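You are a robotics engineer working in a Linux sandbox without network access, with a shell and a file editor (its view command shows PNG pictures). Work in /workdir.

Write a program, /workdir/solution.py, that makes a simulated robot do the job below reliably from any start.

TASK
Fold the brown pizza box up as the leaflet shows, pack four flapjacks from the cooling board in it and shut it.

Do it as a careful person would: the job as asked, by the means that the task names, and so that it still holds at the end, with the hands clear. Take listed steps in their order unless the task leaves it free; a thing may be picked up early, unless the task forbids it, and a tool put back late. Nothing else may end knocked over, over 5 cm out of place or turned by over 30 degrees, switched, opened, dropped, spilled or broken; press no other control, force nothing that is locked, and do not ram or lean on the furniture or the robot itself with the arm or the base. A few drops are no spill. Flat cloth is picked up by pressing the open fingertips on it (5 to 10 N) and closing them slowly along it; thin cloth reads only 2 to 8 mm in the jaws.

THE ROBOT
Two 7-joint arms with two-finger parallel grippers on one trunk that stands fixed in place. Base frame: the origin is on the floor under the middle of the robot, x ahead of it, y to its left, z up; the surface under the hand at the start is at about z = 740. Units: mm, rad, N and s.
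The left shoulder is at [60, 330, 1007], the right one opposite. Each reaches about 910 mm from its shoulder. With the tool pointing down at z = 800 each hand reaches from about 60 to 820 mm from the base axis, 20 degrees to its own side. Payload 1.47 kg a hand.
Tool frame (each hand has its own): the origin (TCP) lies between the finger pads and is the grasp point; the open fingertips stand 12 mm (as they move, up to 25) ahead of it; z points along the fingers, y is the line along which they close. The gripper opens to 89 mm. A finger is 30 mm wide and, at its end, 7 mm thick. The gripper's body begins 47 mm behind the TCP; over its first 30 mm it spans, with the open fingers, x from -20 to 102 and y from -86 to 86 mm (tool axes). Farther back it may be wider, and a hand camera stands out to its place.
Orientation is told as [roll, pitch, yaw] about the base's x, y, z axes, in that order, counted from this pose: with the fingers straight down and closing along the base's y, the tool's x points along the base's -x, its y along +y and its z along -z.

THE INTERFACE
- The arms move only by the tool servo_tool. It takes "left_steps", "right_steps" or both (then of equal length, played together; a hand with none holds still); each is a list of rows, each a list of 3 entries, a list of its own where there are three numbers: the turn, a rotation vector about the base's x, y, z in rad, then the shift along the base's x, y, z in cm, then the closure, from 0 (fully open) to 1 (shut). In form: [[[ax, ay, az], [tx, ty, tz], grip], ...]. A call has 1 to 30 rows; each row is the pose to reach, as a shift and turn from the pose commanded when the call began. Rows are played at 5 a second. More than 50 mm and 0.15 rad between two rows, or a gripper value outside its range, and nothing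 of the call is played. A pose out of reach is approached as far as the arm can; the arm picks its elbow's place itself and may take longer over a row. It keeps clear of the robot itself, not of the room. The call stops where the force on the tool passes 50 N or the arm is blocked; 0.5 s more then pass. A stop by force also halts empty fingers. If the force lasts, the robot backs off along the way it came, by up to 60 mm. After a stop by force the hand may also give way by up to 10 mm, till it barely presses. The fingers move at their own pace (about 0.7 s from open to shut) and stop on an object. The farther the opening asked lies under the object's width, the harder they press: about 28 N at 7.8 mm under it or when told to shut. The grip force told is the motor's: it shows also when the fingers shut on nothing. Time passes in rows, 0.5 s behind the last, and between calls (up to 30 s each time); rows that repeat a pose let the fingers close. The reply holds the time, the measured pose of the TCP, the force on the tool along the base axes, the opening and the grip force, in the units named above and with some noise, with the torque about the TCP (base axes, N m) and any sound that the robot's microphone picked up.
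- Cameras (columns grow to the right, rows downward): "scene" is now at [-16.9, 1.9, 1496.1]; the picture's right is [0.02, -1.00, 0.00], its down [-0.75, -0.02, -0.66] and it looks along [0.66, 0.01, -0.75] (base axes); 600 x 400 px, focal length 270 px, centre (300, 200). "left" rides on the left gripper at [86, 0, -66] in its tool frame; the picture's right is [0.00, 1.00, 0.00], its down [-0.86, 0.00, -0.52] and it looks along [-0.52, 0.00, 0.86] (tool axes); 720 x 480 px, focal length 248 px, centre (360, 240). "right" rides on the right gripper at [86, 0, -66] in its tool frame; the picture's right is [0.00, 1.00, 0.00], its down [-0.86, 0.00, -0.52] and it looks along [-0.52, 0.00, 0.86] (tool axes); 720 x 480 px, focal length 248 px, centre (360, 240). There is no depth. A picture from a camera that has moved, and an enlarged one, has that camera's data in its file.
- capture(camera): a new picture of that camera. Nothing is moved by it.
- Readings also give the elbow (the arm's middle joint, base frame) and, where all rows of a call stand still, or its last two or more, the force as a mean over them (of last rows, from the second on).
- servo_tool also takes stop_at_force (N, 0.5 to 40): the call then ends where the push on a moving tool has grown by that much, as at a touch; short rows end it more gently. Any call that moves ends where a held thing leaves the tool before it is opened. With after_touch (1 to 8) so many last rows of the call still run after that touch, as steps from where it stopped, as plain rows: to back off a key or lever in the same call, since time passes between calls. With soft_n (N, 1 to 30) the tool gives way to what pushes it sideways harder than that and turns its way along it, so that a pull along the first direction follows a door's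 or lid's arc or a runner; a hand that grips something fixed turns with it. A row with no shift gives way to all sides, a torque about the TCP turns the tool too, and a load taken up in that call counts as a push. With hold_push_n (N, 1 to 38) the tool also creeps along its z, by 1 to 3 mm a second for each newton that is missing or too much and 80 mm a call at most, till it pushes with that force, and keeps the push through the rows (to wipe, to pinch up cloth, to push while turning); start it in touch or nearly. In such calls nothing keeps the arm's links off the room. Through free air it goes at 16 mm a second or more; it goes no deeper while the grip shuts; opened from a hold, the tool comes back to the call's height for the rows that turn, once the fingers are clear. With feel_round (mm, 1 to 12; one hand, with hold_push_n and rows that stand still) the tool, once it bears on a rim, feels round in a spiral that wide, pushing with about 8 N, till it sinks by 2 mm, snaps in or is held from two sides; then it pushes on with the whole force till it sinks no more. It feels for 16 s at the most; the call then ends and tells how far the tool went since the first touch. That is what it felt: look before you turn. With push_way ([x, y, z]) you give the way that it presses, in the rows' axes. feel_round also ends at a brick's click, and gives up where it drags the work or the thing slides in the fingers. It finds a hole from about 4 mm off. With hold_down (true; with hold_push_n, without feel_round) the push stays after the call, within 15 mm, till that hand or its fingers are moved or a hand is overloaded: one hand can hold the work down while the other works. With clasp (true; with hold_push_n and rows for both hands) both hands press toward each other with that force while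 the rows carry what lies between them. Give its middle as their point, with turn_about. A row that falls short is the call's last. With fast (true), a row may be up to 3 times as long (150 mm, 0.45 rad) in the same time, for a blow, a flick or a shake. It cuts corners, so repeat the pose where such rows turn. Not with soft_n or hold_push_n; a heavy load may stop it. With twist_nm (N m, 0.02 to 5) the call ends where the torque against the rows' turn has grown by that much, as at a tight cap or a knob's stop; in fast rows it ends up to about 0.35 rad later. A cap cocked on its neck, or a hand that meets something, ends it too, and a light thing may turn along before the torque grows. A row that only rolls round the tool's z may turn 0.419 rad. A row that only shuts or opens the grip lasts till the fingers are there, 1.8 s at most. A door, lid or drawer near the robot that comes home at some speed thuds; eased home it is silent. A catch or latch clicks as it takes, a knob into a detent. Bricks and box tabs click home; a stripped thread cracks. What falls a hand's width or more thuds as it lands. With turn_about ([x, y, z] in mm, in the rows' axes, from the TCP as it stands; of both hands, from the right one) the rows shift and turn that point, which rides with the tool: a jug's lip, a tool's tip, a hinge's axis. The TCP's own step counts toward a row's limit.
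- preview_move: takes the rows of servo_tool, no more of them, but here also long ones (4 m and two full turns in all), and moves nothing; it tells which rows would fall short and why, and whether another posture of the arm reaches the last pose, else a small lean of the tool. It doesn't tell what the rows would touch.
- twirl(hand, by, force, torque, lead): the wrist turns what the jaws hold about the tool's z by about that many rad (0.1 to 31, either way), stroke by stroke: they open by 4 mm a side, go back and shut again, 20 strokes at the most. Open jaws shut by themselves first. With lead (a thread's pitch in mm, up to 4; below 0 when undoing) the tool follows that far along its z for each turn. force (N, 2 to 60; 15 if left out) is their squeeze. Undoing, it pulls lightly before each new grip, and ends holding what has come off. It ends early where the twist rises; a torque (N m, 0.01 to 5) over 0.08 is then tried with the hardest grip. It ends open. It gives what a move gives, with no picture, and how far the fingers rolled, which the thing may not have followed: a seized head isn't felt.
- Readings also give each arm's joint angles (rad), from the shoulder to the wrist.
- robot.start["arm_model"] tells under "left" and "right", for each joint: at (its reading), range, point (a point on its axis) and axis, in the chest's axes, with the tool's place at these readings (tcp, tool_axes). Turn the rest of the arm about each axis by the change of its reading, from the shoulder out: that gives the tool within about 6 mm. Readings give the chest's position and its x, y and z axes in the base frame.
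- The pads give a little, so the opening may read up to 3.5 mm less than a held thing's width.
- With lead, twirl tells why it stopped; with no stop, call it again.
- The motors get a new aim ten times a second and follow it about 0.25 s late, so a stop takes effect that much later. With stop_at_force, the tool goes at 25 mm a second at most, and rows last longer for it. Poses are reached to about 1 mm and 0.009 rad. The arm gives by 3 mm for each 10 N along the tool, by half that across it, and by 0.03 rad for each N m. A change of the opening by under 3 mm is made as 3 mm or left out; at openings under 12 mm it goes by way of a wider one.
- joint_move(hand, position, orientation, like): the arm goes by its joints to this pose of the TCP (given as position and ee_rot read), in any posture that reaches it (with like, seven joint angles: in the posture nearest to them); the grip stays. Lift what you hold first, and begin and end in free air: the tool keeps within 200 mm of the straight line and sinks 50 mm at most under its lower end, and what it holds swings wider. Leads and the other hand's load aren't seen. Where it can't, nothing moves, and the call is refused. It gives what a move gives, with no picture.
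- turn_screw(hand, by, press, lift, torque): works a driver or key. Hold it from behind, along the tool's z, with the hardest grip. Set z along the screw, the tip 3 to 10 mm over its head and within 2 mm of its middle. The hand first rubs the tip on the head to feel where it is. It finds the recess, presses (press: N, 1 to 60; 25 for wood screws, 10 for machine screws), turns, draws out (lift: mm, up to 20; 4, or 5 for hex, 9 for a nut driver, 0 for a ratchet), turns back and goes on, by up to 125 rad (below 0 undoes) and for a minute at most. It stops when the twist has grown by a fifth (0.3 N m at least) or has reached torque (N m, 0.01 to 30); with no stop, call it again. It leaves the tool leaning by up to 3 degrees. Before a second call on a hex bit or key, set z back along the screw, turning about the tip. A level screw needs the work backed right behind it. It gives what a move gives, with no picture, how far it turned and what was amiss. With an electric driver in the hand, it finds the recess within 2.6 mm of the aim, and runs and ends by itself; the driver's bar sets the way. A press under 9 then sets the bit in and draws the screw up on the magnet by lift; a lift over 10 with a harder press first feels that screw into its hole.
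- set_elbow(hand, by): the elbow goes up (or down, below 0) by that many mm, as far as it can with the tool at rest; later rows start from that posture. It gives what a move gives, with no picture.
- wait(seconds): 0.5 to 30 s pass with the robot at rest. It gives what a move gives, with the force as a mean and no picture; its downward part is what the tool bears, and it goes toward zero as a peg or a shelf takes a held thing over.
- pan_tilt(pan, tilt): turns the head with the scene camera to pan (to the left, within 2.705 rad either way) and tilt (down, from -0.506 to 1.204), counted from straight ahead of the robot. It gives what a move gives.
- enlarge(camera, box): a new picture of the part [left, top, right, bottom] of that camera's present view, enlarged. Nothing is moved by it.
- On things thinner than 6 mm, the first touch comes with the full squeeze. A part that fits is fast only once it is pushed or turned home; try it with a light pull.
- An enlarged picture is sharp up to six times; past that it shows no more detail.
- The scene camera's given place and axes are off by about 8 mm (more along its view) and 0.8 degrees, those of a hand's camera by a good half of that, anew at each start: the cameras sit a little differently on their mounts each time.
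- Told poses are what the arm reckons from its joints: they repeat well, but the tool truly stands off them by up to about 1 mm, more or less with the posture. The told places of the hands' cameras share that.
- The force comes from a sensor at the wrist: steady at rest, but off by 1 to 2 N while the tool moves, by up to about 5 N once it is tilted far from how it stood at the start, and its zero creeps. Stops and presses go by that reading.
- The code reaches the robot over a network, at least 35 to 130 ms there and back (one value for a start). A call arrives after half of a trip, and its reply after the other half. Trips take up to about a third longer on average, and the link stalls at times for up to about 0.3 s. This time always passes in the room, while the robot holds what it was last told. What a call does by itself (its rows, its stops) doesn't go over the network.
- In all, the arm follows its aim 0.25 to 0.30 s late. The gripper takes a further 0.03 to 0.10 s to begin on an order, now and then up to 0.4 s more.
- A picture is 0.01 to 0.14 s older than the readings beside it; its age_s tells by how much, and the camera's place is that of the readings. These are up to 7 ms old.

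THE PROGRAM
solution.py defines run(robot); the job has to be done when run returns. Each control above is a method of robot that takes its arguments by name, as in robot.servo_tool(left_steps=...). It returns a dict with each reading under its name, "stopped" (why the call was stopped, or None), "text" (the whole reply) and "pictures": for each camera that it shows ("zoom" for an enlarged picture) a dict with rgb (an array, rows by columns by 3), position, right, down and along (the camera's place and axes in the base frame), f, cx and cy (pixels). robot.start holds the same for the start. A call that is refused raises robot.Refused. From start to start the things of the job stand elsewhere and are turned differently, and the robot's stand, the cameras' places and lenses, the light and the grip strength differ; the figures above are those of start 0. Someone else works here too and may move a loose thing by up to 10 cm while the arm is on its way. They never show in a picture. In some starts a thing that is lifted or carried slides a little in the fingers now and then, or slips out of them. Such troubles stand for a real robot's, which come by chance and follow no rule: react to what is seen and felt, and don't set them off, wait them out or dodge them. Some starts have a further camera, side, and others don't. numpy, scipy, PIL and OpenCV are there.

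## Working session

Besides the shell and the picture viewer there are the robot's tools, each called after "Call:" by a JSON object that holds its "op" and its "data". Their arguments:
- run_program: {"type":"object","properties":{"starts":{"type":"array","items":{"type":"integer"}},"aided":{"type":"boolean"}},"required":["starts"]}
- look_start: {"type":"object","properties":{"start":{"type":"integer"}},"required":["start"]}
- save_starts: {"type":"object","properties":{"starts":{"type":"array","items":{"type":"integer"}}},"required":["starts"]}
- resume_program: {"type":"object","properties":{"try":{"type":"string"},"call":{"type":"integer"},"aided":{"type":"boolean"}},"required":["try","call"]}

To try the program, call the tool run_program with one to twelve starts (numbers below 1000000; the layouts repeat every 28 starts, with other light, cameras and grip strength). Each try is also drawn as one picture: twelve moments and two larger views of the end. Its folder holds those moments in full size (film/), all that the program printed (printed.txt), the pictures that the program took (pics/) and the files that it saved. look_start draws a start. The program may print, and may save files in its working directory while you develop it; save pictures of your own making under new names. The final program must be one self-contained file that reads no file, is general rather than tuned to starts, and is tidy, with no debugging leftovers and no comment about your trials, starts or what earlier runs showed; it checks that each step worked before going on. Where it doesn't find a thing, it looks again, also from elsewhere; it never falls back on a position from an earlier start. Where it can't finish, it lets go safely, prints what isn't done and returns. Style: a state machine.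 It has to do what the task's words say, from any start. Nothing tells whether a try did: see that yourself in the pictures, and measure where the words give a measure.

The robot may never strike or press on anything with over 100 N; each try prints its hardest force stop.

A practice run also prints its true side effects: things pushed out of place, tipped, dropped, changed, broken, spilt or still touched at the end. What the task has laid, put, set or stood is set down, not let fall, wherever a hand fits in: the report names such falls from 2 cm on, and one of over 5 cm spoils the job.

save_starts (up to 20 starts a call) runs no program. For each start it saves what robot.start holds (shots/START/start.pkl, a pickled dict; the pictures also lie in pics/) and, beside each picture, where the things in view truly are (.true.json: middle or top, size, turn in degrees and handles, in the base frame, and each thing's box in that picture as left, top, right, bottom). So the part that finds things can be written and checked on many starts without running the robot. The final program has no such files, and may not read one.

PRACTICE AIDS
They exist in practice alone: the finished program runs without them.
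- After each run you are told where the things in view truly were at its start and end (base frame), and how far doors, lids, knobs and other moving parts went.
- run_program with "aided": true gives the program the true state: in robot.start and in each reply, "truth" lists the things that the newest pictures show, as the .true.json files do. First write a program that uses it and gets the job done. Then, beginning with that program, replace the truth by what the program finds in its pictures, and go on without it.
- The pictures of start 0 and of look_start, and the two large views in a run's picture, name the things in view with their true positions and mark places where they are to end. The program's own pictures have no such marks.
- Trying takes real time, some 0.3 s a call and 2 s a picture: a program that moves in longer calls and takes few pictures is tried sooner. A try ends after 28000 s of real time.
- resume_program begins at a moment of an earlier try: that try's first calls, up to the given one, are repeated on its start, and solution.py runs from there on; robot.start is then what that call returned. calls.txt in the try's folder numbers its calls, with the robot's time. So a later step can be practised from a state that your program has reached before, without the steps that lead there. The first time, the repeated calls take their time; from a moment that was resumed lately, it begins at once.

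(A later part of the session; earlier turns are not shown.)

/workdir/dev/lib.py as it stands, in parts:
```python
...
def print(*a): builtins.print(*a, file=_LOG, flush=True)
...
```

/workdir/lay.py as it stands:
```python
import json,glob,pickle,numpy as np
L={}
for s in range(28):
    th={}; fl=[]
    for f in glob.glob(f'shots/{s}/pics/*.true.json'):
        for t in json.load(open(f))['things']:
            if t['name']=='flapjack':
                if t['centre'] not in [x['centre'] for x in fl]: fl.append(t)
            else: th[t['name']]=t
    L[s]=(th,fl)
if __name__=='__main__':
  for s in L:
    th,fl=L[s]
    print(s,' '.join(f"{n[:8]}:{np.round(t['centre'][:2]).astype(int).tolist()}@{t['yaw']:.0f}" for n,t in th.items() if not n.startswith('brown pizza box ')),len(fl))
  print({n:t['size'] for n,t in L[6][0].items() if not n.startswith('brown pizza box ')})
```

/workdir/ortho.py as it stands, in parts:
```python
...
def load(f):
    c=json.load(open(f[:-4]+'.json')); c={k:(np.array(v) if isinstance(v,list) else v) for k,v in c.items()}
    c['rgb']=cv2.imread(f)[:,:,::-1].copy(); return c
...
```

```bash
cd /workdir; sed -n 360,704p dev/steps.py; cat dev/e14.py; ls dev
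```

```text
    z0 = (b.meas(h)[0] - f(0, 0)[0])[2]; F0 = b.F(h)
    u = L - force * 0.8
    b.go(**{h: [f(L + 4, z0), f(u, z0), f(u, z0 + 2), (None,)]}, v=4)
    F = (b.F(h) - F0) @ n; sh(b, 'preload u=%.1f F=%.1f' % (u, F), h)
    u -= np.clip((force - F) / 1.1, -3, 4)
    arc = lambda t, lam=3, d=0: f((u - d) * math.cos(rad(t)) + 1.5 * math.sin(rad(t)), z0 + 1 + u * math.sin(rad(t)), lam)
    b.go(**{h: [arc(t * first) for t in (0.1, 0.4, 0.7, 1, 1, 1)]}, v=8); sh(b, 'first', h); fine(b, h, K)
    b.go(**{h: [arc(t * first) for t in (0.7, 0.45)] + [f(u + 2, z0 + 5), f((u + L) / 2 + 2, z0 + 4), f(L + 3, z0 + 4), f(L + 3, z0 + 1), f(u + 2, z0 + 1)]}, v=8); sh(b, 'set', h); fine(b, h, K)
    b.go(**{h: [arc(t, 3 + min(t, 20), -2) for t in np.linspace(5, top, 10)] + [(None,)]}, v=14); sh(b, 'top', h); fine(b, h, K)
    return z0
def side(b, s, peak=170):
    B, RB = b.B, b.RB; W = 88.8
    sd = s * np.sign(tool(90, 90 - 90 * s, 3)[0, 1]); n = RB @ V(s, 0, 0)
    def f(u, z, lam=3):
        R = RB @ tool(90, 90 - 90 * s, lam); return fing(B(s * (81.5 + u), 35, z), R, W, sd), R, 0
    nm = 'right ' if s > 0 else 'left '; K = (nm + 'side', nm + 'front ear', nm + 'back ear')
    z0 = lift2(b, 'right', f, n, 48.5, 8, 14, 50, K)
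    peek(b, 'right'); B, RB = b.B, b.RB
    def arc(th, r=39):
        t = rad(th); return f(r * math.cos(t) + 1.5 * math.sin(t), z0 + 1.5 + r * math.sin(t) - 1.5 * math.cos(t))
    P = [f(14, z0 + 33, 10), f(1.5, z0 + 37)] + [arc(t) for t in (105, 120, 135, 150)]
    b.go(right=P + [P[-1]], v=8); sh(b, 'over', 'right'); fine(b, 'right', K)
    for t in (160, peak):
        b.go(right=[arc(t)] * 3, v=6); sh(b, 'over%d' % t, 'right'); fine(b, 'right', K)
    b.go(right=[(None,)] * 20); fine(b, 'right', K)
    b.go(right=[arc(145), arc(120, 42), arc(95, 45), arc(80, 45), f(10, 75)], v=15); fine(b, 'right', K)
def lift2(b, h, f, n, L, force, first, top, K=()):
    """f(u, z, lean): pose of the pad's lower edge at u from the crease."""
    b.go(**{h: [f(L + 8, 65), f(L + 8, 6)]})
    b.go(**{h: [f(L + 8, -5)]}, v=2, stop_at_force=3)
    z0 = (b.meas(h)[0] - f(0, 0)[0])[2]; F0 = b.F(h)
    u = L - force * 0.8
    b.go(**{h: [f(L + 4, z0 - 0.5), f(u, z0 - 0.5), f(u, z0 + 2), (None,)]}, v=4)
    F = (b.F(h) - F0) @ n; sh(b, 'preload u=%.1f F=%.1f' % (u, F), h)
    u -= np.clip((force - F) / 1.1, -3, 5)
    arc = lambda t, r, lam=3: f(r * math.cos(rad(t)), z0 + r * math.sin(rad(t)), lam)
    b.go(**{h: [f(u, z0 + 2)] + [arc(t * first, u) for t in (0.25, 0.5, 0.75, 1, 1, 1, 1)]}, v=6); sh(b, 'first', h); fine(b, h, K)
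    b.go(**{h: [f(L + 2, z0 + 22), f(L + 5, z0 + 15), f(L + 5, z0 + 2), (None,)]}, v=10); sh(b, 'set', h); fine(b, h, K)
    b.go(**{h: [f(L - 6, z0 + 2, 8)] + [arc(t, L - 8, 15) for t in np.linspace(15, top, 6)] + [(None,)]}, v=14); sh(b, 'top', h); fine(b, h, K)
    return z0
def side(b, s, peak=170):
    B, RB = b.B, b.RB; W = 88.8
    sd = s * np.sign(tool(90, 90 - 90 * s, 3)[0, 1]); n = RB @ V(s, 0, 0)
    def f(u, z, lam=3):
        R = RB @ tool(90, 90 - 90 * s, lam); return fing(B(s * (81.5 + u), 35, z), R, W, sd), R, 0
    nm = 'right ' if s > 0 else 'left '; K = (nm + 'side', nm + 'front ear', nm + 'back ear')
    z0 = lift2(b, 'right', f, n, 48.5, 12, 38, 50, K)
    peek(b, 'right'); B, RB = b.B, b.RB
    def arc(th, r=39):
        t = rad(th); return f(r * math.cos(t) + 1.5 * math.sin(t), z0 + 1.5 + r * math.sin(t) - 1.5 * math.cos(t))
    P = [f(14, z0 + 33, 10), f(1.5, z0 + 37)] + [arc(t) for t in (105, 120, 135, 150)]
    b.go(right=P + [P[-1]], v=8); sh(b, 'over', 'right'); fine(b, 'right', K)
    for t in (160, peak):
        b.go(right=[arc(t)] * 3, v=6); sh(b, 'over%d' % t, 'right'); fine(b, 'right', K)
    b.go(right=[(None,)] * 20); fine(b, 'right', K)
    b.go(right=[arc(145), arc(120, 42), arc(95, 45), arc(80, 45), f(10, 75)], v=15); fine(b, 'right', K)
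def side(b, s, peak=160):
    B, RB = b.B, b.RB; W = 88.8
    sd = s * np.sign(tool(90, 90 - 90 * s, 3)[0, 1]); n = RB @ V(s, 0, 0)
    def f(u, z, lam=3):
        R = RB @ tool(90, 90 - 90 * s, lam); return fing(B(s * (81.5 + u), 35, z), R, W, sd), R, 0
    nm = 'right ' if s > 0 else 'left '; K = (nm + 'side', nm + 'front ear')
    z0 = lift2(b, 'right', f, n, 48.5, 12, 42, 55, K)
    peek(b, 'right'); B, RB = b.B, b.RB
    def arc(th, r=39):
        t = rad(th); return f(r * math.cos(t) + 1.5 * math.sin(t), z0 + 1.5 + r * math.sin(t) - 1.5 * math.cos(t))
    b.go(right=[f(14, z0 + 33, 10), f(1.5, z0 + 37)] + [arc(t) for t in (105, 120, 135, 150, peak)] + [(None,)] * 35, v=8); sh(b, 'over', 'right'); fine(b, 'right', K)
    b.go(right=[arc(145), arc(120, 42), arc(95, 45), arc(80, 45), f(10, 75)], v=15); fine(b, 'right', K)
def ear(b, h, s, e, end=150):
    B, RB = b.B, b.RB
    R = RB @ tool(90 * e)
    def f(a, r=40, z=9, gap=0):
        t = rad(a); d = V(-math.sin(t), math.cos(t)); n = V(math.cos(t), math.sin(t))
        half = 13.5 * abs(n[0]) + 15 * abs(n[1]) + 1.5 + gap
        q = V(82, 73) + d * r + n * half
        return tip(B(s * q[0], e * q[1], z), R)
    b.go(**{h: [(f(-55, z=75), R, 1), (f(-55), R, 1)]})
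    b.go(**{h: [(f(a),) for a in np.linspace(-30, end, 11)] + [(f(end),)] * 15}, v=16)
    b.go(**{h: [(f(a),) for a in (end - 20, end - 40, 80, 60)] + [(f(60, z=85),)]}, v=25); peek(b, h)
def tray(b):
    jm(b, 'left', b.B(0, -180, 220), b.RB @ tool(-90, -90, 20))
    jm(b, 'right', b.B(60, 60, 200), b.RB @ tool(90))
    Rl = b.RB @ tool(-90, -90, 20)
    press(b, 'left', -15, -50, Rl, 50, 37, bias=(4, 0)); peek(b, 'right')
    side(b, 1)
    release(b, 'left')
    press(b, 'left', 15, -50, Rl, 50, 37, bias=(-4, 0)); peek(b, 'right')
    side(b, -1)
    ear(b, 'right', -1, 1); ear(b, 'right', 1, 1)
    release(b, 'left', 60)
    b.go(left=[(b.B(60, -130, 130), b.RB @ tool(-90))])
    press(b, 'right', 0, 30, b.RB @ tool(90, 90, 30), 50, 30); peek(b, 'left')
    ear(b, 'left', 1, -1); ear(b, 'left', -1, -1)
    b.go(left=[(b.B(0, -140, 130), b.RB @ tool(180))], w=0.14); peek(b, 'left')
    z0 = front_lift(b)
    front_roll(b, z0)
def shift_box(b, centre, yaw):
    R = tool(180); q = V(0, -73, 30)
    b.go(left=[(tip(b.B(0, -73, 90), b.RB @ R), b.RB @ R, gw(45)), (tip(b.B(*q), b.RB @ R),)])
    b.go(left=[(None, None, 1)] * 4); sh(b, 'pinch', 'left')
    R1 = rz(yaw)
    b.go(left=[(tip(V(*centre, 740) + R1 @ q, R1 @ R), R1 @ R)], v=25, w=0.08)
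    b.go(left=[(None, None, gw(45))] * 3 + [(b.cmd['left'][0] + V(0, 0, 70),)]); look(b)
def tab(b, O, out, cam, L, K, peak=178):
    """O point on the crease, out: azimuth of the outward direction in the box frame."""
    B, RB = b.B, b.RB; W = 88.8
    d = V(math.cos(rad(out)), math.sin(rad(out)), 0); n = RB @ d
    sd = np.sign(tool(cam, out, 3)[:, 1] @ d)
    def f(u, z, lam=3, w=W):
        R = RB @ tool(cam, out, lam); return fing(B(*(V(*O, 0) + d * u + V(0, 0, z))), R, w, sd), R, gw(w)
    z0 = lift2(b, 'right', f, n, L, 13, 44, 58, K)
    peek(b, 'right'); B, RB = b.B, b.RB
    def arc(th, r=31, w=0):
        t = rad(th); return f(r * math.cos(t) + 1.5 * math.sin(t), z0 + 1.5 + r * math.sin(t) - 1.5 * math.cos(t), 3, w)
    b.go(right=[f(12, z0 + 27, 10), f(1.5, z0 + 29)], v=8)
    b.go(right=[f(22, z0 + 50), f(22, z0 + 50, 3, 0), (None,), (None,), f(22, z0 + 28, 3, 0)], v=15); fine(b, 'right', K)
    b.go(right=[f(1.5, z0 + 28, 3, 0)] + [arc(t, r) for t, r in ((105, 30), (120, 28), (135, 26), (150, 24), (165, 23), (peak, 23))] + [(None,)] * 25, v=8); sh(b, 'over', 'right'); fine(b, 'right', K)
    b.go(right=[arc(150, 26), arc(120, 32), arc(95, 35), arc(80, 38), f(10, 75, 3, 0)], v=15); fine(b, 'right', K)
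def frame(b, O, out, cam):
    d = V(math.cos(rad(out)), math.sin(rad(out)), 0)
    sd = np.sign(tool(cam, out, 3)[:, 1] @ d)
    def f(u, z, lam=3, w=88.8):
        R = b.RB @ tool(cam, out, lam); return fing(b.B(*(V(*O, 0) + d * u + V(0, 0, z))), R, w, sd), R, gw(w)
    return f, b.RB @ d
def flatten(b, O, out, cam, K, peak=178):
    f0, n = frame(b, O, out, cam)
    f = lambda u, z, lam=3: f0(u + 7, z, lam, 0)
    def arc(th, r, lam=3):
        t = rad(th); return f(r * math.cos(t) + 1.5 * math.sin(t), 1.5 + r * math.sin(t) - 1.5 * math.cos(t), lam)
    b.go(right=[f(50, 70, 25), f(48, 12, 25)])
    b.go(right=[arc(30, 27, 25), arc(50, 27, 25), arc(70, 27, 18), arc(90, 27, 8)], v=10); fine(b, 'right', K)
    b.go(right=[arc(t, r) for t, r in ((105, 28), (120, 28), (135, 26), (150, 24), (165, 23), (peak, 23))] + [(None,)] * 25, v=8); sh(b, 'over', 'right'); fine(b, 'right', K)
    b.go(right=[arc(150, 26), arc(120, 32), arc(95, 35), arc(80, 38), f(10, 75)], v=15); fine(b, 'right', K)
def crack(b, O, out, cam, L, K):
    f, n = frame(b, O, out, cam)
    z0 = lift2(b, 'right', f, n, L, 13, 44, 58, K)
    b.go(right=[f(12, z0 + 27, 10), f(1.5, z0 + 29), (None,)], v=8); fine(b, 'right', K)
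    b.go(right=[f(25, z0 + 35), f(45, z0 + 40), f(45, z0 + 70)], v=15); fine(b, 'right', K)
def flatten(b, O, out, cam, K, peak=178, lean=8):
    f0, n = frame(b, O, out, cam)
    f = lambda u, z, lam=3: f0(u + 7, z, lam, 0)
    def arc(th, r, lam=3):
        t = rad(th); return f(r * math.cos(t) + 1.5 * math.sin(t), 1.5 + r * math.sin(t) - 1.5 * math.cos(t), lam)
    b.go(right=[f(46, 70, lean), f(44, 18, lean)])
    b.go(right=[f(30, 20, lean), f(15, 26, lean), arc(90, 27, 5)], v=10); fine(b, 'right', K)
    b.go(right=[arc(t, r) for t, r in ((105, 28), (120, 28), (135, 26), (150, 24), (165, 23), (peak, 23))] + [(None,)] * 25, v=8); sh(b, 'over', 'right'); fine(b, 'right', K)
    b.go(right=[arc(150, 26), arc(120, 32), arc(95, 35), arc(80, 38), f(10, 75)], v=15); fine(b, 'right', K)
def raise_lid(b):
    B, RB = b.B, b.RB
    R = tool(90, 90, 40); O = V(0, 76.5, 1.5); q = V(76, 205, 14)
    def f(a, w, back=0):
        Q = rx(a); return tip(B(*(O + Q @ (q - O))), RB @ Q @ R) - RB @ Q @ R[:, 2] * back, RB @ Q @ R, gw(w)
    R = tool(-90, 90, 40)
    b.go(right=[f(0, 30, 90)], w=0.14); b.go(right=[f(0, 30)], v=20)
    b.go(right=[f(0, 0)] * 4); sh(b, 'pinch', 'right'); look(b)
    for A in ((10, 20, 30), (45, 60), (75, 90)):
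        b.go(right=[f(a, 0) for a in A] + [(None,)], v=15, w=0.08); sh(b, A[-1], 'right'); print(b.extra()); look(b)
    b.go(right=[(None,)] * 15)
    b.go(right=[f(a, 0) for a in (75, 55)] + [f(55, 30)] * 3 + [f(55, 30, 70)], v=20, w=0.1); look(b)
def lidpt(a, phi, r, n=0):
    a, t = rad(a), rad(a + phi)
    return V(76.5 + 48.1 * math.cos(a) + r * math.cos(t) + n * math.sin(t), 1.5 + 48.1 * math.sin(a) + r * math.sin(t) - n * math.cos(t))
def raise_lid(b):
    B, RB = b.B, b.RB
    R = tool(-90, 90, 45); O = V(0, 76.5, 1.5); q = V(75.5, 190, 18)
    def f(a, w, back=0):
        Q = rx(a); R1 = RB @ Q @ R; return tip(B(*(O + Q @ (q - O))), R1) - R1[:, 2] * back, R1, gw(w)
    b.go(right=[f(0, 30, 90)], w=0.14); b.go(right=[f(0, 30)], v=20)
    b.go(right=[f(0, 0)] * 4); sh(b, 'pinch', 'right'); look(b)
    for A in ((10, 20, 30), (45, 60), (75, 90)):
        b.go(right=[f(a, 0) for a in A] + [(None,)], v=15, w=0.08); sh(b, A[-1], 'right'); print(b.extra()); look(b)
    b.go(right=[(None,)] * 20)
    b.go(right=[f(a, 0) for a in (75, 60, 48)] + [f(48, 30)] * 3 + [f(48, 30, 70)], v=20, w=0.1); look(b)
def raise_lid(b):
    B, RB = b.B, b.RB
    R = tool(-90, 90, 45); O = V(0, 76.5, 1.5); q = V(75.5, 190, 18)
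    def f(a, w, back=0):
        Q = rx(a); R1 = RB @ Q @ R; return tip(B(*(O + Q @ (q - O))), R1) - R1[:, 2] * back, R1, gw(w)
    b.go(right=[f(0, 30, 90)], w=0.14); b.go(right=[f(0, 30)], v=20)
    b.go(right=[f(0, 0)] * 4); sh(b, 'pinch', 'right')
    b.go(right=[f(a, 0) for a in (10, 20, 30, 45, 62)] + [(None,)] * 15, v=15, w=0.08); sh(b, 62, 'right'); print(b.extra()); look(b)
    b.go(right=[f(a, 0) for a in (50, 35)] + [f(35, 30)] * 3 + [f(35, 30, 70)], v=20, w=0.1); look(b)
def close_lid(b, a0, p0):
    B, RB = b.B, b.RB
    R = RB @ tool(180, -90, 50)
    b.go(left=[(tip(B(0, -110, 110), R), R, 1), (tip(B(0, -70, 62), R),)], w=0.14)
    b.go(left=[(None,)] * 6, hold_push_n=8, hold_down=True, push_way=[0, 0, -1]); sh(b, 'hold', 'left'); look(b)
    B, RB = b.B, b.RB
    def g(a, phi, lam, r=120, n=8):
        R1 = RB @ tool(180, 90, lam); P = lidpt(a, phi, r, n); return tip(B(0, *P), R1), R1, 1
    b.go(right=[g(a0, p0, 40, 190, 50), g(a0, p0, 40, 120, 30)], w=0.14); look(b)
    b.go(right=[g(a, p, 40) for a, p in zip(np.linspace(a0, 90, 4), np.linspace(p0, max(p0, 50), 4))] + [(None,)], v=20); sh(b, 'up', 'right'); print(b.extra()); look(b)
    release(b, 'left', 10); b.go(left=[(tip(B(0, -160, 100), R),)]); look(b)
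    return g
def close_lid(b, a0, p0):
    B, RB = b.B, b.RB
    R = RB @ tool(0, 0, 38); p = tip(B(52, -73, 34), R)
    b.go(left=[(p - R[:, 2] * 110, RB @ tool(-90), gw(36)), (p - R[:, 2] * 90, R), (p,)], w=0.14); b.go(left=[(None, None, 1)] * 4); sh(b, 'pinch', 'left'); look(b)
    B, RB = b.B, b.RB
    def g(a, phi, lam, r=120, n=8):
        R1 = RB @ tool(180, 90, lam); P = lidpt(a, phi, r, n); return tip(B(0, *P), R1), R1, 1
    b.go(right=[g(a0, p0, 40, 190, 50), g(a0, p0, 40, 120, 30)], w=0.14); look(b)
    b.go(right=[g(a, p, 40) for a, p in zip(np.linspace(a0, 90, 4), np.linspace(p0, max(p0, 55), 4))] + [(None,)], v=20); sh(b, 'up', 'right'); print(b.extra()); look(b)
    b.go(left=[(None, None, gw(20))] * 3 + [(p - R[:, 2] * 90,)], v=20); look(b)
    return g
def close_lid(b, a0, p0):
    B, RB = b.B, b.RB
    R = RB @ tool(-90, -90, 20); p = tip(B(0, -94, 32), R, 88.8)
    b.go(left=[(p + V(0, 0, 80), R, 0), (p,)], w=0.14)
    def g(a, phi, lam, r=120, n=8):
        R1 = b.RB @ tool(180, 90, lam); P = lidpt(a, phi, r, n); return tip(b.B(0, *P), R1), R1, 1
    b.go(right=[g(a0, p0, 40, 190, 50), g(a0, p0, 40, 135, 25)], w=0.14); look(b)
    b.go(right=[g(a, p, 40, r) for a, p, r in zip(np.linspace(a0, 90, 4), np.linspace(p0, max(p0, 60), 4), np.linspace(135, 112, 4))] + [(None,)], v=20); sh(b, 'up', 'right'); print(b.extra()); look(b)
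    b.go(left=[(p - R[:, 2] * 90,)], v=20); look(b)
    return g
def close_lid(b, a0):
    B, RB = b.B, b.RB
    R = RB @ tool(-90, -90, 30); p = tip(B(0, -59, 62), R, 88.8)
    b.go(left=[(p + V(0, 0, 60), R, 0), (p,)], w=0.14)
    b.go(left=[(None,)] * 6, hold_push_n=10, hold_down=True, push_way=[0, 0, -1]); sh(b, 'hold', 'left'); look(b)
    def g(a, phi, lam, r=120, n=8):
        R1 = b.RB @ tool(180, 90, lam); P = lidpt(a, phi, r, n); return tip(b.B(0, *P), R1), R1, 1
    b.go(right=[(b.B(0, 300, 200), b.RB @ tool(180, 90, 30), 1), g(35, 0, 60, 200, 20), g(20, 0, 65, 170, 20), g(22, 0, 65, 125, 15)], w=0.14)
    b.go(right=[g(a, 0, 55, 125) for a in (35, 50, 70, 90)] + [g(90, a, 55 - a / 2) for a in (15, 30, 45)] + [(None,)], v=20); sh(b, 'up', 'right'); print(b.extra()); look(b)
    release(b, 'left', 12); b.go(left=[(p + b.RB @ V(0, -80, 40),)]); look(b)
    return g
def flatten(b, O, out, cam, K, peak=178, lean=8):
    f0, n = frame(b, O, out, cam)
    f = lambda u, z, lam=3: f0(u + 7, z, lam, 0)
    def arc(th, r, lam=3):
        t = rad(th); return f(r * math.cos(t) + 1.5 * math.sin(t), 1.5 + r * math.sin(t) - 1.5 * math.cos(t), lam)
    b.go(right=[f(46, 70, lean), f(44, 18, lean)])
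    b.go(right=[f(30, 20, lean), f(15, 26, lean), arc(90, 27, 5)] + [arc(t, np.interp(t, [120, 165], [28, 23])) for t in np.linspace(105, peak, 6)] + [(None,)] * 25, v=8); sh(b, 'over', 'right'); fine(b, 'right', K)
    b.go(right=[arc(peak - 20, 26), arc(95, 32), arc(70, 35), f(40, 75)], v=15); fine(b, 'right', K)
def flatten(b, O, out, cam, K, peak=178, lean=8, w=88.8):
    f, n = frame(b, O, out, cam)
    def arc(th, r, lam=3, w=w):
        t = rad(th); return f(r * math.cos(t) + 1.5 * math.sin(t), 1.5 + r * math.sin(t) - 1.5 * math.cos(t), lam, w)
    b.go(right=[f(42, 70, lean), f(40, 19, lean)])
    b.go(right=[f(28, 22, lean), f(15, 27, lean), arc(90, 29, 5, 88.8)], v=10)
    if w < 88: b.go(right=[arc(90, 29, 5, x) for x in np.linspace(88, w, 6)], v=10)
    b.go(right=[arc(t, np.interp(t, [120, 165], [29, 27])) for t in np.linspace(105, peak, 6)] + [(None,)] * 25, v=8); sh(b, 'over', 'right'); fine(b, 'right', K)
    b.go(right=[arc(peak - 20, 28), arc(95, 32), arc(70, 35), f(40, 75, 3, w)], v=15); fine(b, 'right', K)
def close_lid(b, a0):
    B, RB = b.B, b.RB
    R = RB @ tool(180); p = tip(B(0, -73, 30), R)
    b.go(left=[(p + V(0, 0, 80), R, gw(36)), (p,)], w=0.14); b.go(left=[(None, None, 1)] * 4); sh(b, 'hold', 'left'); look(b)
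    def g(a, phi, lam, r=120, n=8):
        R1 = b.RB @ tool(180, 90, lam); P = lidpt(a, phi, r, n); return tip(b.B(0, *P), R1), R1, 1
    b.go(right=[(b.B(0, 300, 200), b.RB @ tool(180, 90, 30), 1), g(35, 0, 60, 200, 20), g(20, 0, 65, 170, 20), g(22, 0, 65, 125, 15)], w=0.14)
    b.go(right=[g(a, 0, 55, 125) for a in (35, 50, 70, 90)] + [g(90, a, 55 - a / 2) for a in (15, 27)] + [(None,)] * 5, v=20); sh(b, 'up', 'right'); print(b.extra()); look(b)
    R = RB @ tool(180, -90, 20)
    b.go(left=[(None, None, gw(24))] * 3 + [(p + V(0, 0, 35),), (tip(B(0, -100, 65), R), R, 1), (tip(B(0, -88, 35), R),)], v=20); look(b)
    b.go(right=[g(90, a, 55 - a / 2, r) for a, r in ((40, 116), (55, 112))] + [(None,)], v=12); sh(b, 55, 'right'); print(b.extra()); look(b)
    return g
def jacks(b):
    r = b.r.capture(camera='left')
    return [t for t in r['truth'] if t['name'] == 'flapjack']
def pack(b, t, x, y):
    c = V(*t['centre']); az = t['yaw'] % 180 - 180
    az = az if az < -20 else az + 180
    R = tool(az)
    b.go(left=[(c + V(0, 0, 120), R, gw(58))], w=0.14); b.go(left=[(c + V(0, 0, 17), R, gw(58))], v=20)
    for w in (48, 44, 41, 38, 35):
        b.go(left=[(None, None, gw(w))] * 2); print(w, b.last['left_width'], b.last['left_grip_force'], b.F('left'))
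        if b.last['left_grip_force'] > 2: break
    b.carry = True
    b.go(left=[(c + V(0, 0, 110),)] + [(None,)] * 3, v=20); print('up', b.last['left_width'], b.last['left_grip_force'], b.F('left'), b.extra())
    R = b.RB @ tool(-90)
    b.go(left=[(b.B(x, y, 120), R)], w=0.1)
    b.go(left=[(b.B(x, y, 3 + 9 + 17 + 1), R), (None,)], v=15); print('down', b.last['left_width'], b.last['left_grip_force'], b.F('left'), b.extra())
    b.carry = False
    b.go(left=[(None, None, gw(48))] * 2 + [(b.B(x, y, 120),)], v=20); print(b.extra())
def pack(b, t, x, y, under):
    c = V(*t['centre']); az = t['yaw'] % 180
    R = tool(az)
    b.go(left=[(c + V(0, 0, 120), R, gw(58))], w=0.14); b.go(left=[(c + V(0, 0, 17), R, gw(58))], v=20)
    for w in (50, 45, 42 - under):
        b.go(left=[(None, None, gw(w))] * 2); print(w, b.last['left_width'], b.last['left_grip_force'], b.F('left'))
    b.carry = True
    b.go(left=[(c + V(0, 0, 110),)] + [(None,)] * 3, v=20); print('up', b.last['left_width'], b.last['left_grip_force'], b.F('left'), b.extra())
    R = b.RB @ tool(-90)
    b.go(left=[(b.B(x, y, 120), R)], w=0.1)
    b.go(left=[(b.B(x, y, 3 + 9 + 17 + 1), R), (None,), (None,)], v=15); print('down', b.last['left_width'], b.last['left_grip_force'], b.F('left'), b.extra())
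    b.carry = False
    b.go(left=[(None, None, gw(48))] * 2 + [(b.B(x, y, 120),)], v=20); print(b.extra())
def straddle(b, P, lam, w=88.8):
    R = b.RB @ tool(180, 90, lam); sd = np.sign(tool(180, 90, lam)[1, 1])
    return fing(b.B(0, *P), R, w, sd), R, gw(w)
def lam_for(phi, P=(79.5, 38)):
    L = np.arange(0, 80, 0.25); t = np.radians(L); n = V(math.cos(rad(phi)), math.sin(rad(phi)))
    d = np.minimum(*[(P[0] - k * np.cos(t) - 76.5) * n[0] + (P[1] + k * np.sin(t) - 49.6) * n[1] for k in (88.8, 95.8)])
    return L[np.argmin(abs(d - 1.5))]
def flap_pt(phi, psi, r, n=1.5):
    a, t = rad(phi), rad(phi + psi)
    return V(76.5 - 143.1 * math.sin(a) - r * math.sin(t) + n * math.cos(t), 49.6 + 143.1 * math.cos(a) + r * math.cos(t) + n * math.sin(t))
def guide(b, P, lam=55):
    R = b.RB @ tool(180, -90, lam)
    return tip(b.B(0, P[0] - 7 * math.cos(rad(lam)), P[1] - 7 * math.sin(rad(lam))), R), R, 1
def crack_lid(b):
    B, RB = b.B, b.RB
    R = RB @ tool(180); p = tip(B(0, -73, 30), R)
    b.go(left=[(p + V(0, 0, 80), R, gw(36)), (p,)], w=0.14); b.go(left=[(None, None, 1)] * 4); sh(b, 'hold', 'left'); look(b)
    def g(a, phi, lam, r=120, n=8):
        R1 = b.RB @ tool(180, 90, lam); P = lidpt(a, phi, r, n); return tip(b.B(0, *P), R1), R1, 1
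    b.go(right=[(b.B(0, 300, 200), b.RB @ tool(180, 90, 30), 1), g(35, 0, 60, 200, 20), g(20, 0, 65, 170, 20), g(22, 0, 65, 125, 15)], w=0.14)
    b.go(right=[g(a, 0, 55, 125) for a in (35, 50, 70, 90)] + [g(90, a, 55) for a in (15, 27)] + [(None,)] * 10, v=20); sh(b, 'up', 'right'); print(b.extra()); look(b)
    b.go(right=[g(90, 5, 55), g(65, 5, 55), g(40, 0, 60, 125, 20)], v=25); look(b)
    b.go(left=[(None, None, gw(24))] * 3 + [(p + V(0, 0, 50),)], v=20); look(b)
def shut(b):
    b.go(left=[guide(b, (-110, 90)), guide(b, (-90, 42)), guide(b, (-79, 42))], w=0.14, v=25); look(b)
    b.go(right=[straddle(b, (230, 45), 65)], w=0.14); look(b)
    b.go(right=[straddle(b, (79.5, 38), 65), (None,)], v=15); sh(b, 'in', 'right'); look(b)
    b.go(right=[straddle(b, (79.5, 38), l) for l in np.linspace(60, lam_for(68), 8)] + [(None,)], v=15); sh(b, 68, 'right'); look(b)
    b.go(left=[guide(b, (-105, 50)), guide(b, flap_pt(68, 65, 33, 14))], v=15); look(b)
    b.go(left=[guide(b, flap_pt(68, p, 33)) for p in (70, 80, 90, 100, 108)] + [(None,)], v=6); sh(b, 'flap', 'left'); look(b)
    for phi, psi, r in ((73, 103, 26), (79, 99, 15)):
        b.go(left=[guide(b, flap_pt(phi, psi, r))] * 2, right=[straddle(b, (79.5, 38), lam_for(phi))] * 2, v=5, w=0.04); sh(b, phi, 'left'); look(b)
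    b.go(left=[guide(b, (-95, 66)), guide(b, (-90, 42)), guide(b, (-80, 42))], v=15); look(b)
    for phi in (85, 90, 93):
        b.go(right=[straddle(b, (79.5, 38), lam_for(phi))] * 2, w=0.04); sh(b, phi, 'right'); print(b.extra()); look(b)
    b.go(right=[(None,)] * 20); 
    b.go(right=[(b.cmd['right'][0] + b.RB @ V(0, 10, 10),), (b.cmd['right'][0] + b.RB @ V(0, 30, 100),)], v=10); look(b)
    b.last = b.r.wait(seconds=10); look(b)
def step6(b, centre, yaw):
    R = tool(180); q = V(0, -73, 30)
    b.go(left=[(tip(b.B(0, -73, 90), b.RB @ R), b.RB @ R, gw(45)), (tip(b.B(*q), b.RB @ R),)])
    b.go(left=[(None, None, 1)] * 4); sh(b, 'pinch', 'left')
    R1 = rz(yaw); B = lambda *p: V(*centre, 740) + R1 @ V(*p); O = V(0, -78, 0)
    def L(t): return tip(B(*(O + rx(t) @ (q - O))), R1 @ rx(t) @ R), R1 @ rx(t) @ R
    def g(a, phi, lam, r=120, n=8, x=0):
        Rr = R1 @ tool(180, 90, lam); P = lidpt(a, phi, r, n); return tip(B(x, *P), Rr), Rr, 1
    b.go(left=[L(0)], v=25, w=0.08)
    b.go(left=[L(12)], right=[g(20, 0, 40, 250, 0)], v=25, w=0.1); look(b, 110)
    b.go(right=[g(8, 0, 55, 200, 0), g(8, 0, 55, 160, 0)], v=20); look(b, 110)
    b.go(left=[L(0)], right=[g(20, 0, 55, 160, 6)], v=10, w=0.05); look(b, 110)
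    b.go(right=[g(a, 0, 55, r) for a, r in ((35, 150), (50, 135), (70, 125), (90, 120))] + [g(90, 6, 55)], v=25); sh(b, 'up', 'right'); look(b, 110)
    b.go(right=[g(70, 0, 55), g(50, 0, 55), g(30, 0, 55, 150), g(35, 0, 40, 220)], v=35); look(b, 110)
    def top(a, r, lam=30):
        Rr = R1 @ tool(180, 90, lam); P = lidpt(a, 0, r, -6); return tip(B(0, *P), Rr), Rr, 1
    b.go(right=[top(65, 220), top(60, 165), top(45, 165), top(30, 165), top(15, 150), top(1, 135)] + [(None,)] * 25, v=30); sh(b, 'flat', 'right'); look(b, 110)
    b.go(right=[top(20, 150), top(40, 165), top(60, 165)], v=30); look(b, 110)
    b.go(right=[top(30, 165), top(15, 150), top(0, 135)], v=30); look(b, 110)
    b.go(left=[(None, None, gw(45))] * 3); look(b, 110)
    b.go(left=[(b.cmd['left'][0] + R1 @ V(0, 20, 140),)], v=15); look(b, 110)
def run(robot):
    b = begin(robot)
    b.cmd['left'][2] = 1
    release(b, 'right', 70); look(b)
    R = b.RB @ tool(90, 0, 40)
    b.go(right=[(tip(b.B(70, 20, 100), R), R, 1), (tip(b.B(70, -73, 85), R), R, 1), (tip(b.B(66, -73, 63), R), R, 1)]); look(b)
    for n in (8, 16, 24, 32):
        b.go(right=[(None,)] * 6, hold_push_n=n, hold_down=True, push_way=[0, 0, -1]); sh(b, n, 'right'); print(b.extra()); look(b)
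    b.go(left=[(None, None, gw(14))] * 3); sh(b, 'loose', 'right'); print(b.extra()); look(b)
    b.go(left=[(None, None, gw(30))] * 3); sh(b, 'open', 'right'); print(b.extra()); look(b)
    release(b, 'right', 50); look(b)
    release(b, 'left', 70); look(b)
e1.py
e10.py
e11.py
e12.py
e13.py
e14.py
e15.py
e16.py
e17.py
e18.py
e19.py
e2.py
e20.py
e21.py
e22.py
e3.py
e4.py
e5.py
e6.py
e7.py
e8.py
e9.py
lib.py
steps.py
```

```bash
cd /workdir; python3 lay.py; ls shots/1 shots/1/pics; python3 mont.py /tmp/m.png 4 0.8 $(for s in 0 1 2 3 4 5 6 7 8 9 10 11; do ls shots/$s/pics/*scene.png; done); ls runs | tail -30; cat dev/e13.py dev/e22.py dev/e21.py dev/e20.py dev/e19.py
```

```text
0 brown pi:[599, -243]@6 4
1 brown pi:[607, -231]@143 4
2 brown pi:[482, -66]@-179 4
3 brown pi:[539, -63]@169 4
4 brown pi:[646, -124]@140 4
5 brown pi:[623, -276]@158 cooling :[733, 172]@-32 4
6 brown pi:[524, -147]@-168 4
7 brown pi:[474, -252]@-137 cooling :[649, 120]@153 4
8 brown pi:[567, -76]@142 cooling :[614, 220]@-132 4
9 brown pi:[573, 17]@-173 4
10 brown pi:[537, -81]@156 cooling :[551, 291]@-44 4
11 brown pi:[484, -180]@-138 4
12 brown pi:[549, -170]@101 cooling :[568, 268]@178 4
13 brown pi:[634, -69]@115 cooling :[552, 284]@-21 4
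14 brown pi:[593, -144]@-169 cooling :[522, 226]@-31 4
15 brown pi:[583, -182]@177 cooling :[639, 174]@120 4
16 brown pi:[630, -126]@159 4
17 brown pi:[653, -151]@6 4
18 brown pi:[620, 19]@176 cooling :[696, 330]@-120 4
19 brown pi:[648, -78]@-168 cooling :[685, 194]@-94 4
20 brown pi:[647, -210]@131 4
21 brown pi:[637, -43]@139 4
22 brown pi:[529, -339]@158 cooling :[609, 116]@-115 4
23 brown pi:[522, -46]@158 cooling :[570, 226]@99 4
24 brown pi:[541, -69]@168 4
25 brown pi:[577, -100]@159 cooling :[607, 282]@81 4
26 brown pi:[531, -179]@-139 cooling :[486, 197]@41 4
27 brown pi:[561, -110]@154 cooling :[477, 307]@-18 4
{'brown pizza box': [163.0, 153.0, 3.0]}
shots/1:
pics
start.pkl

shots/1/pics:
000_left.json
000_left.png
000_left.true.json
000_right.json
000_right.png
000_right.true.json
000_scene.json
000_scene.png
000_scene.true.json
000_side.json
000_side.png
000_side.true.json
035_start15
036_start15
037_start15
038_start15
039_start14
039_start2
039_start24
039_start3
039_start6
039_start9
040_start6
041_start6
042_start6
043_start6
044_start6
045_start6
046_start6
047_start6
048_start6
049_start6
050_start6
051_start6
052_start6
053_start6
054_start6
055_start6
056_start6
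057_start6
058_start6
059_start6
def run(robot):
    b = begin(robot)
    tray(b)
def run(robot):
    b = begin(robot)
    b.go(left=[(b.B(0, -73, 130), b.RB @ tool(180), gw(45))], right=[(b.B(0, 250, 200), b.RB @ tool(180, 90, 20), 1)], w=0.14); look(b)
    step6(b, (520, -80), 180)
def run(robot):
    b = begin(robot)
    crack_lid(b)
    shut(b)
def run(robot):
    b = begin(robot)
    b.go(left=[(V(640, 135, 1000), tool(90), 0)])
    T = sorted(jacks(b), key=lambda t: t['centre'][0]); print(T)
    for t, (x, y), u in zip(T, ((31, 30), (-31, 30), (31, -26), (-31, -26)), (0.5, 1.5, 3, 6)):
        pack(b, t, x, y, u); look(b)
    print(jacks(b))
def run(robot):
    b = begin(robot)
    b.cmd['right'][2] = 1; b.cmd['left'][2] = 1
    B, RB = b.B, b.RB
    R = tool(-90, 90, 45); O = V(0, 76.5, 1.5); q = V(75.5, 190, 18)
    def f(a, w, back=0):
        Q = rx(a); R1 = RB @ Q @ R; return tip(B(*(O + Q @ (q - O))), R1) - R1[:, 2] * back, R1, gw(w)
    for a in range(10, 63, 6):
        b.go(right=[f(a, 0)], v=15, w=0.08); sh(b, a, 'right'); print(b.last['left_elbow'], b.last['right_elbow'], b.last['right_joint angles'], b.last['left_position'], b.extra())
    look(b)
    b.go(right=[(None,)] * 15)
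    b.go(right=[f(a, 0) for a in (50, 35)] + [f(35, 30)] * 3 + [f(35, 30, 70)], v=20, w=0.1); look(b)
    release(b, 'left', 70); look(b)
    g = close_lid(b, 22)
    R = b.RB @ tool(180, -90, 55)
    b.go(left=[(tip(b.B(0, -100, 70), R), R, 1)], w=0.14); look(b)
```

View /tmp/m.png

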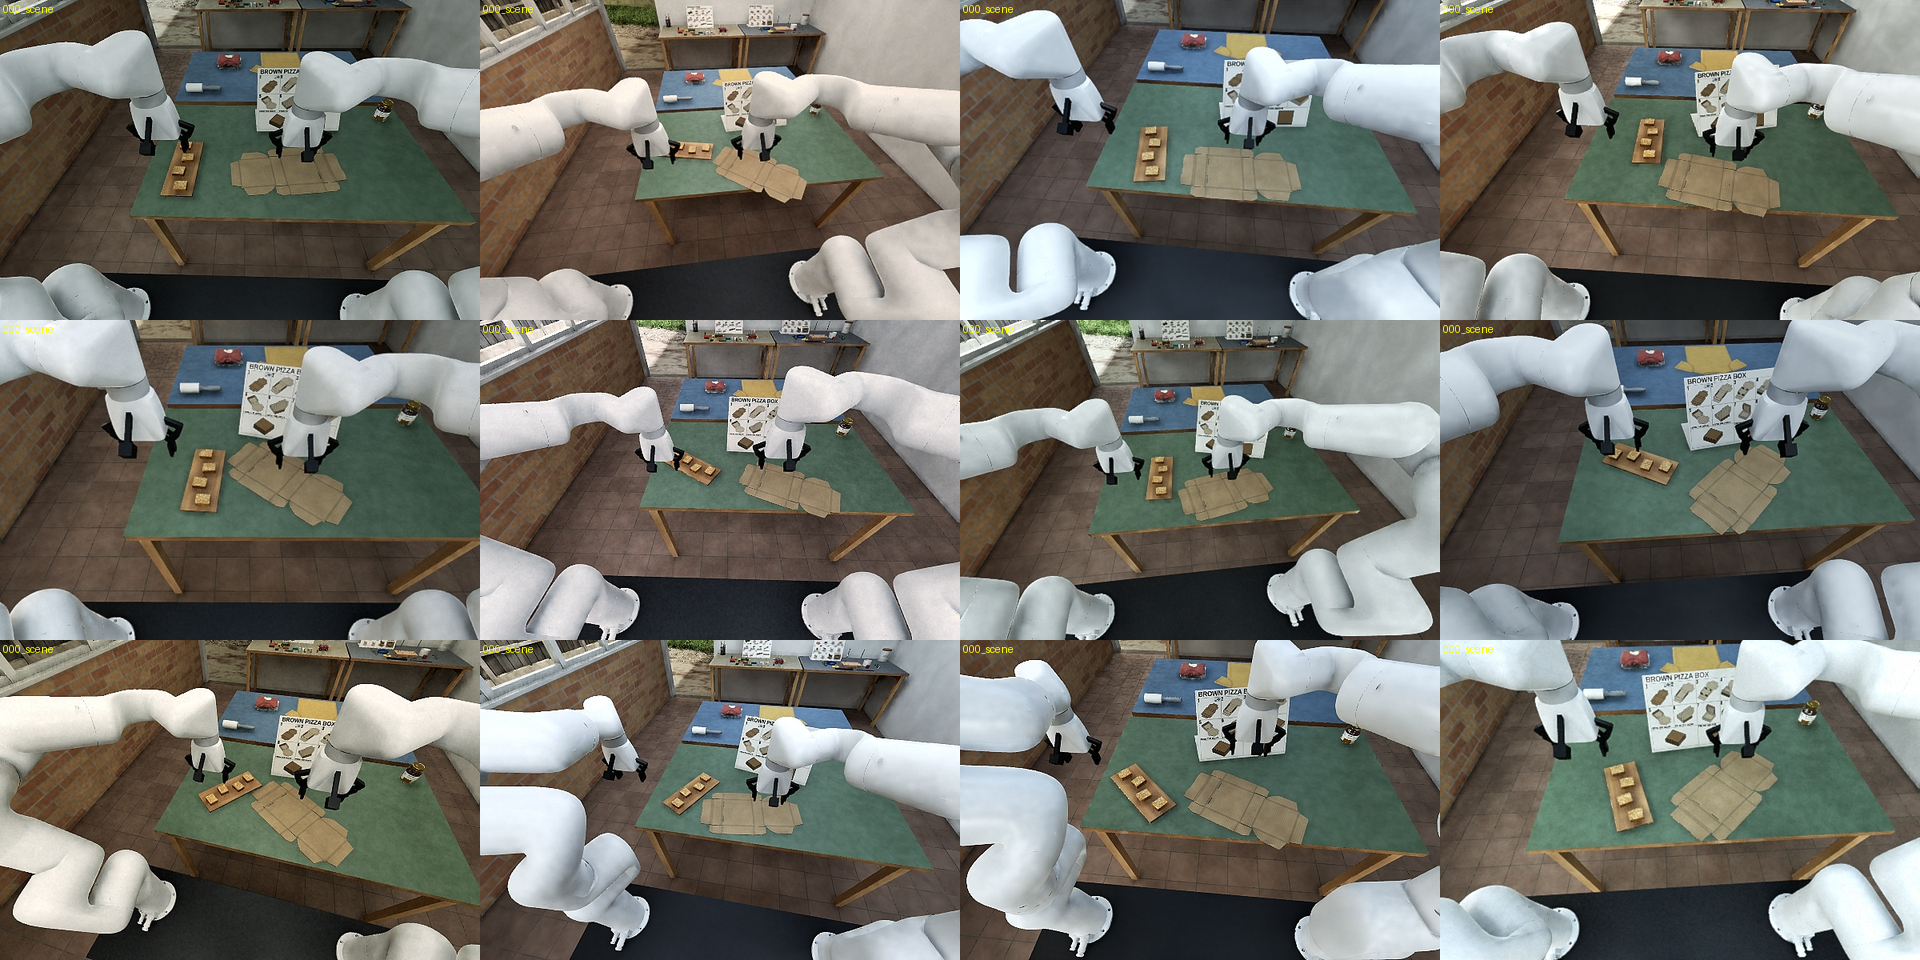

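```bash
cd /workdir; cat > /tmp/c.py <<'E'
exec(open('src/a_geom.py').read()); exec(open('src/b_vision.py').read())
import pickle
for s in range(28):
    d=pickle.load(open(f'shots/{s}/start.pkl','rb')); out=[]
    for cam in ('scene','right','left'):
        rgb=cv2.GaussianBlur(np.asarray(d['pictures'][cam]['rgb'],np.float32),(0,0),0.7)+4
        a,b=np.log(rgb[::3,::3,::2]/rgb[::3,::3,1:2]).transpose(2,0,1); lit=rgb[::3,::3].mean(2)>35
        g=lit&(a<-0.1)&(a>-0.55)&(b<0.0)&(b>-0.4)
        out.append('%s n=%5d a=%.2f b=%.2f br=%3.0f'%(cam,g.sum(),np.median(a[g]),np.median(b[g]),np.median(rgb[::3,::3].mean(2)[g])))
    print(s,*out,sep=' | ')
E
python3 /tmp/c.py
```

```text
0 | scene n= 3788 a=-0.29 b=-0.21 br= 73 | right n=15357 a=-0.29 b=-0.17 br= 96 | left n= 9148 a=-0.28 b=-0.18 br=112
1 | scene n= 1685 a=-0.17 b=-0.18 br=116 | right n= 4846 a=-0.11 b=-0.21 br=117 | left n= 7091 a=-0.19 b=-0.11 br=139
2 | scene n= 3229 a=-0.30 b=-0.08 br=101 | right n=12633 a=-0.30 b=-0.07 br=107 | left n= 6293 a=-0.24 b=-0.08 br=123
3 | scene n= 3179 a=-0.24 b=-0.21 br= 83 | right n=11569 a=-0.22 b=-0.22 br= 93 | left n= 7853 a=-0.19 b=-0.23 br=104
4 | scene n= 4765 a=-0.28 b=-0.17 br= 79 | right n=15386 a=-0.29 b=-0.16 br=102 | left n= 8116 a=-0.26 b=-0.15 br=104
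5 | scene n= 2083 a=-0.23 b=-0.14 br= 94 | right n= 8614 a=-0.29 b=-0.09 br=119 | left n= 8701 a=-0.24 b=-0.12 br=127
6 | scene n= 2265 a=-0.27 b=-0.20 br= 84 | right n=14596 a=-0.23 b=-0.20 br=101 | left n=11047 a=-0.26 b=-0.16 br=113
7 | scene n= 4010 a=-0.29 b=-0.11 br= 88 | right n=13804 a=-0.26 b=-0.14 br=118 | left n=11887 a=-0.24 b=-0.12 br=117
8 | scene n= 3538 a=-0.19 b=-0.26 br= 95 | right n=13423 a=-0.27 b=-0.22 br=106 | left n=13688 a=-0.24 b=-0.23 br=124
9 | scene n= 2559 a=-0.27 b=-0.10 br=105 | right n=12739 a=-0.27 b=-0.11 br=114 | left n= 6582 a=-0.27 b=-0.08 br=147
10 | scene n= 3987 a=-0.29 b=-0.14 br= 86 | right n=14672 a=-0.25 b=-0.16 br= 99 | left n= 9733 a=-0.21 b=-0.18 br=105
11 | scene n= 4500 a=-0.30 b=-0.16 br=103 | right n=17690 a=-0.26 b=-0.18 br=112 | left n=10686 a=-0.30 b=-0.15 br=116
12 | scene n= 3716 a=-0.27 b=-0.16 br= 95 | right n=13744 a=-0.25 b=-0.18 br=123 | left n=10780 a=-0.24 b=-0.18 br=123
13 | scene n= 3029 a=-0.29 b=-0.11 br=107 | right n=11211 a=-0.18 b=-0.18 br=139 | left n= 6975 a=-0.28 b=-0.12 br=119
14 | scene n= 4335 a=-0.24 b=-0.17 br=104 | right n=19640 a=-0.18 b=-0.20 br=123 | left n=13868 a=-0.22 b=-0.18 br=127
15 | scene n= 5070 a=-0.25 b=-0.15 br= 86 | right n=16151 a=-0.23 b=-0.14 br=107 | left n=14252 a=-0.23 b=-0.16 br=121
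16 | scene n= 3177 a=-0.25 b=-0.14 br=102 | right n=12027 a=-0.26 b=-0.15 br=103 | left n= 5730 a=-0.23 b=-0.13 br=150
17 | scene n= 3009 a=-0.21 b=-0.18 br=118 | right n=10599 a=-0.27 b=-0.14 br=130 | left n= 5475 a=-0.24 b=-0.13 br=125
18 | scene n= 3647 a=-0.28 b=-0.09 br=128 | right n=10417 a=-0.26 b=-0.12 br=139 | left n= 7205 a=-0.28 b=-0.08 br=145
19 | scene n= 2318 a=-0.23 b=-0.15 br=117 | right n=13063 a=-0.26 b=-0.16 br=125 | left n= 8604 a=-0.25 b=-0.13 br=173
20 | scene n= 3118 a=-0.33 b=-0.08 br=108 | right n=11765 a=-0.24 b=-0.13 br=131 | left n= 3436 a=-0.26 b=-0.10 br=119
21 | scene n= 2124 a=-0.24 b=-0.16 br=113 | right n=12582 a=-0.26 b=-0.14 br=118 | left n= 7257 a=-0.23 b=-0.14 br=137
22 | scene n= 2727 a=-0.28 b=-0.22 br= 94 | right n=13363 a=-0.26 b=-0.23 br=108 | left n=14240 a=-0.23 b=-0.22 br=101
23 | scene n= 2550 a=-0.25 b=-0.18 br= 77 | right n=12802 a=-0.20 b=-0.20 br=104 | left n=12338 a=-0.23 b=-0.12 br=111
24 | scene n= 3122 a=-0.31 b=-0.08 br= 90 | right n=10752 a=-0.28 b=-0.11 br=106 | left n= 3637 a=-0.24 b=-0.13 br=122
25 | scene n= 3146 a=-0.29 b=-0.19 br= 95 | right n=10656 a=-0.28 b=-0.18 br=113 | left n=11964 a=-0.26 b=-0.17 br=137
26 | scene n= 3549 a=-0.27 b=-0.17 br= 83 | right n=17656 a=-0.29 b=-0.17 br= 90 | left n=10457 a=-0.25 b=-0.17 br= 92
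27 | scene n= 5196 a=-0.30 b=-0.16 br=103 | right n=17054 a=-0.29 b=-0.16 br=102 | left n= 9046 a=-0.28 b=-0.16 br=105
```

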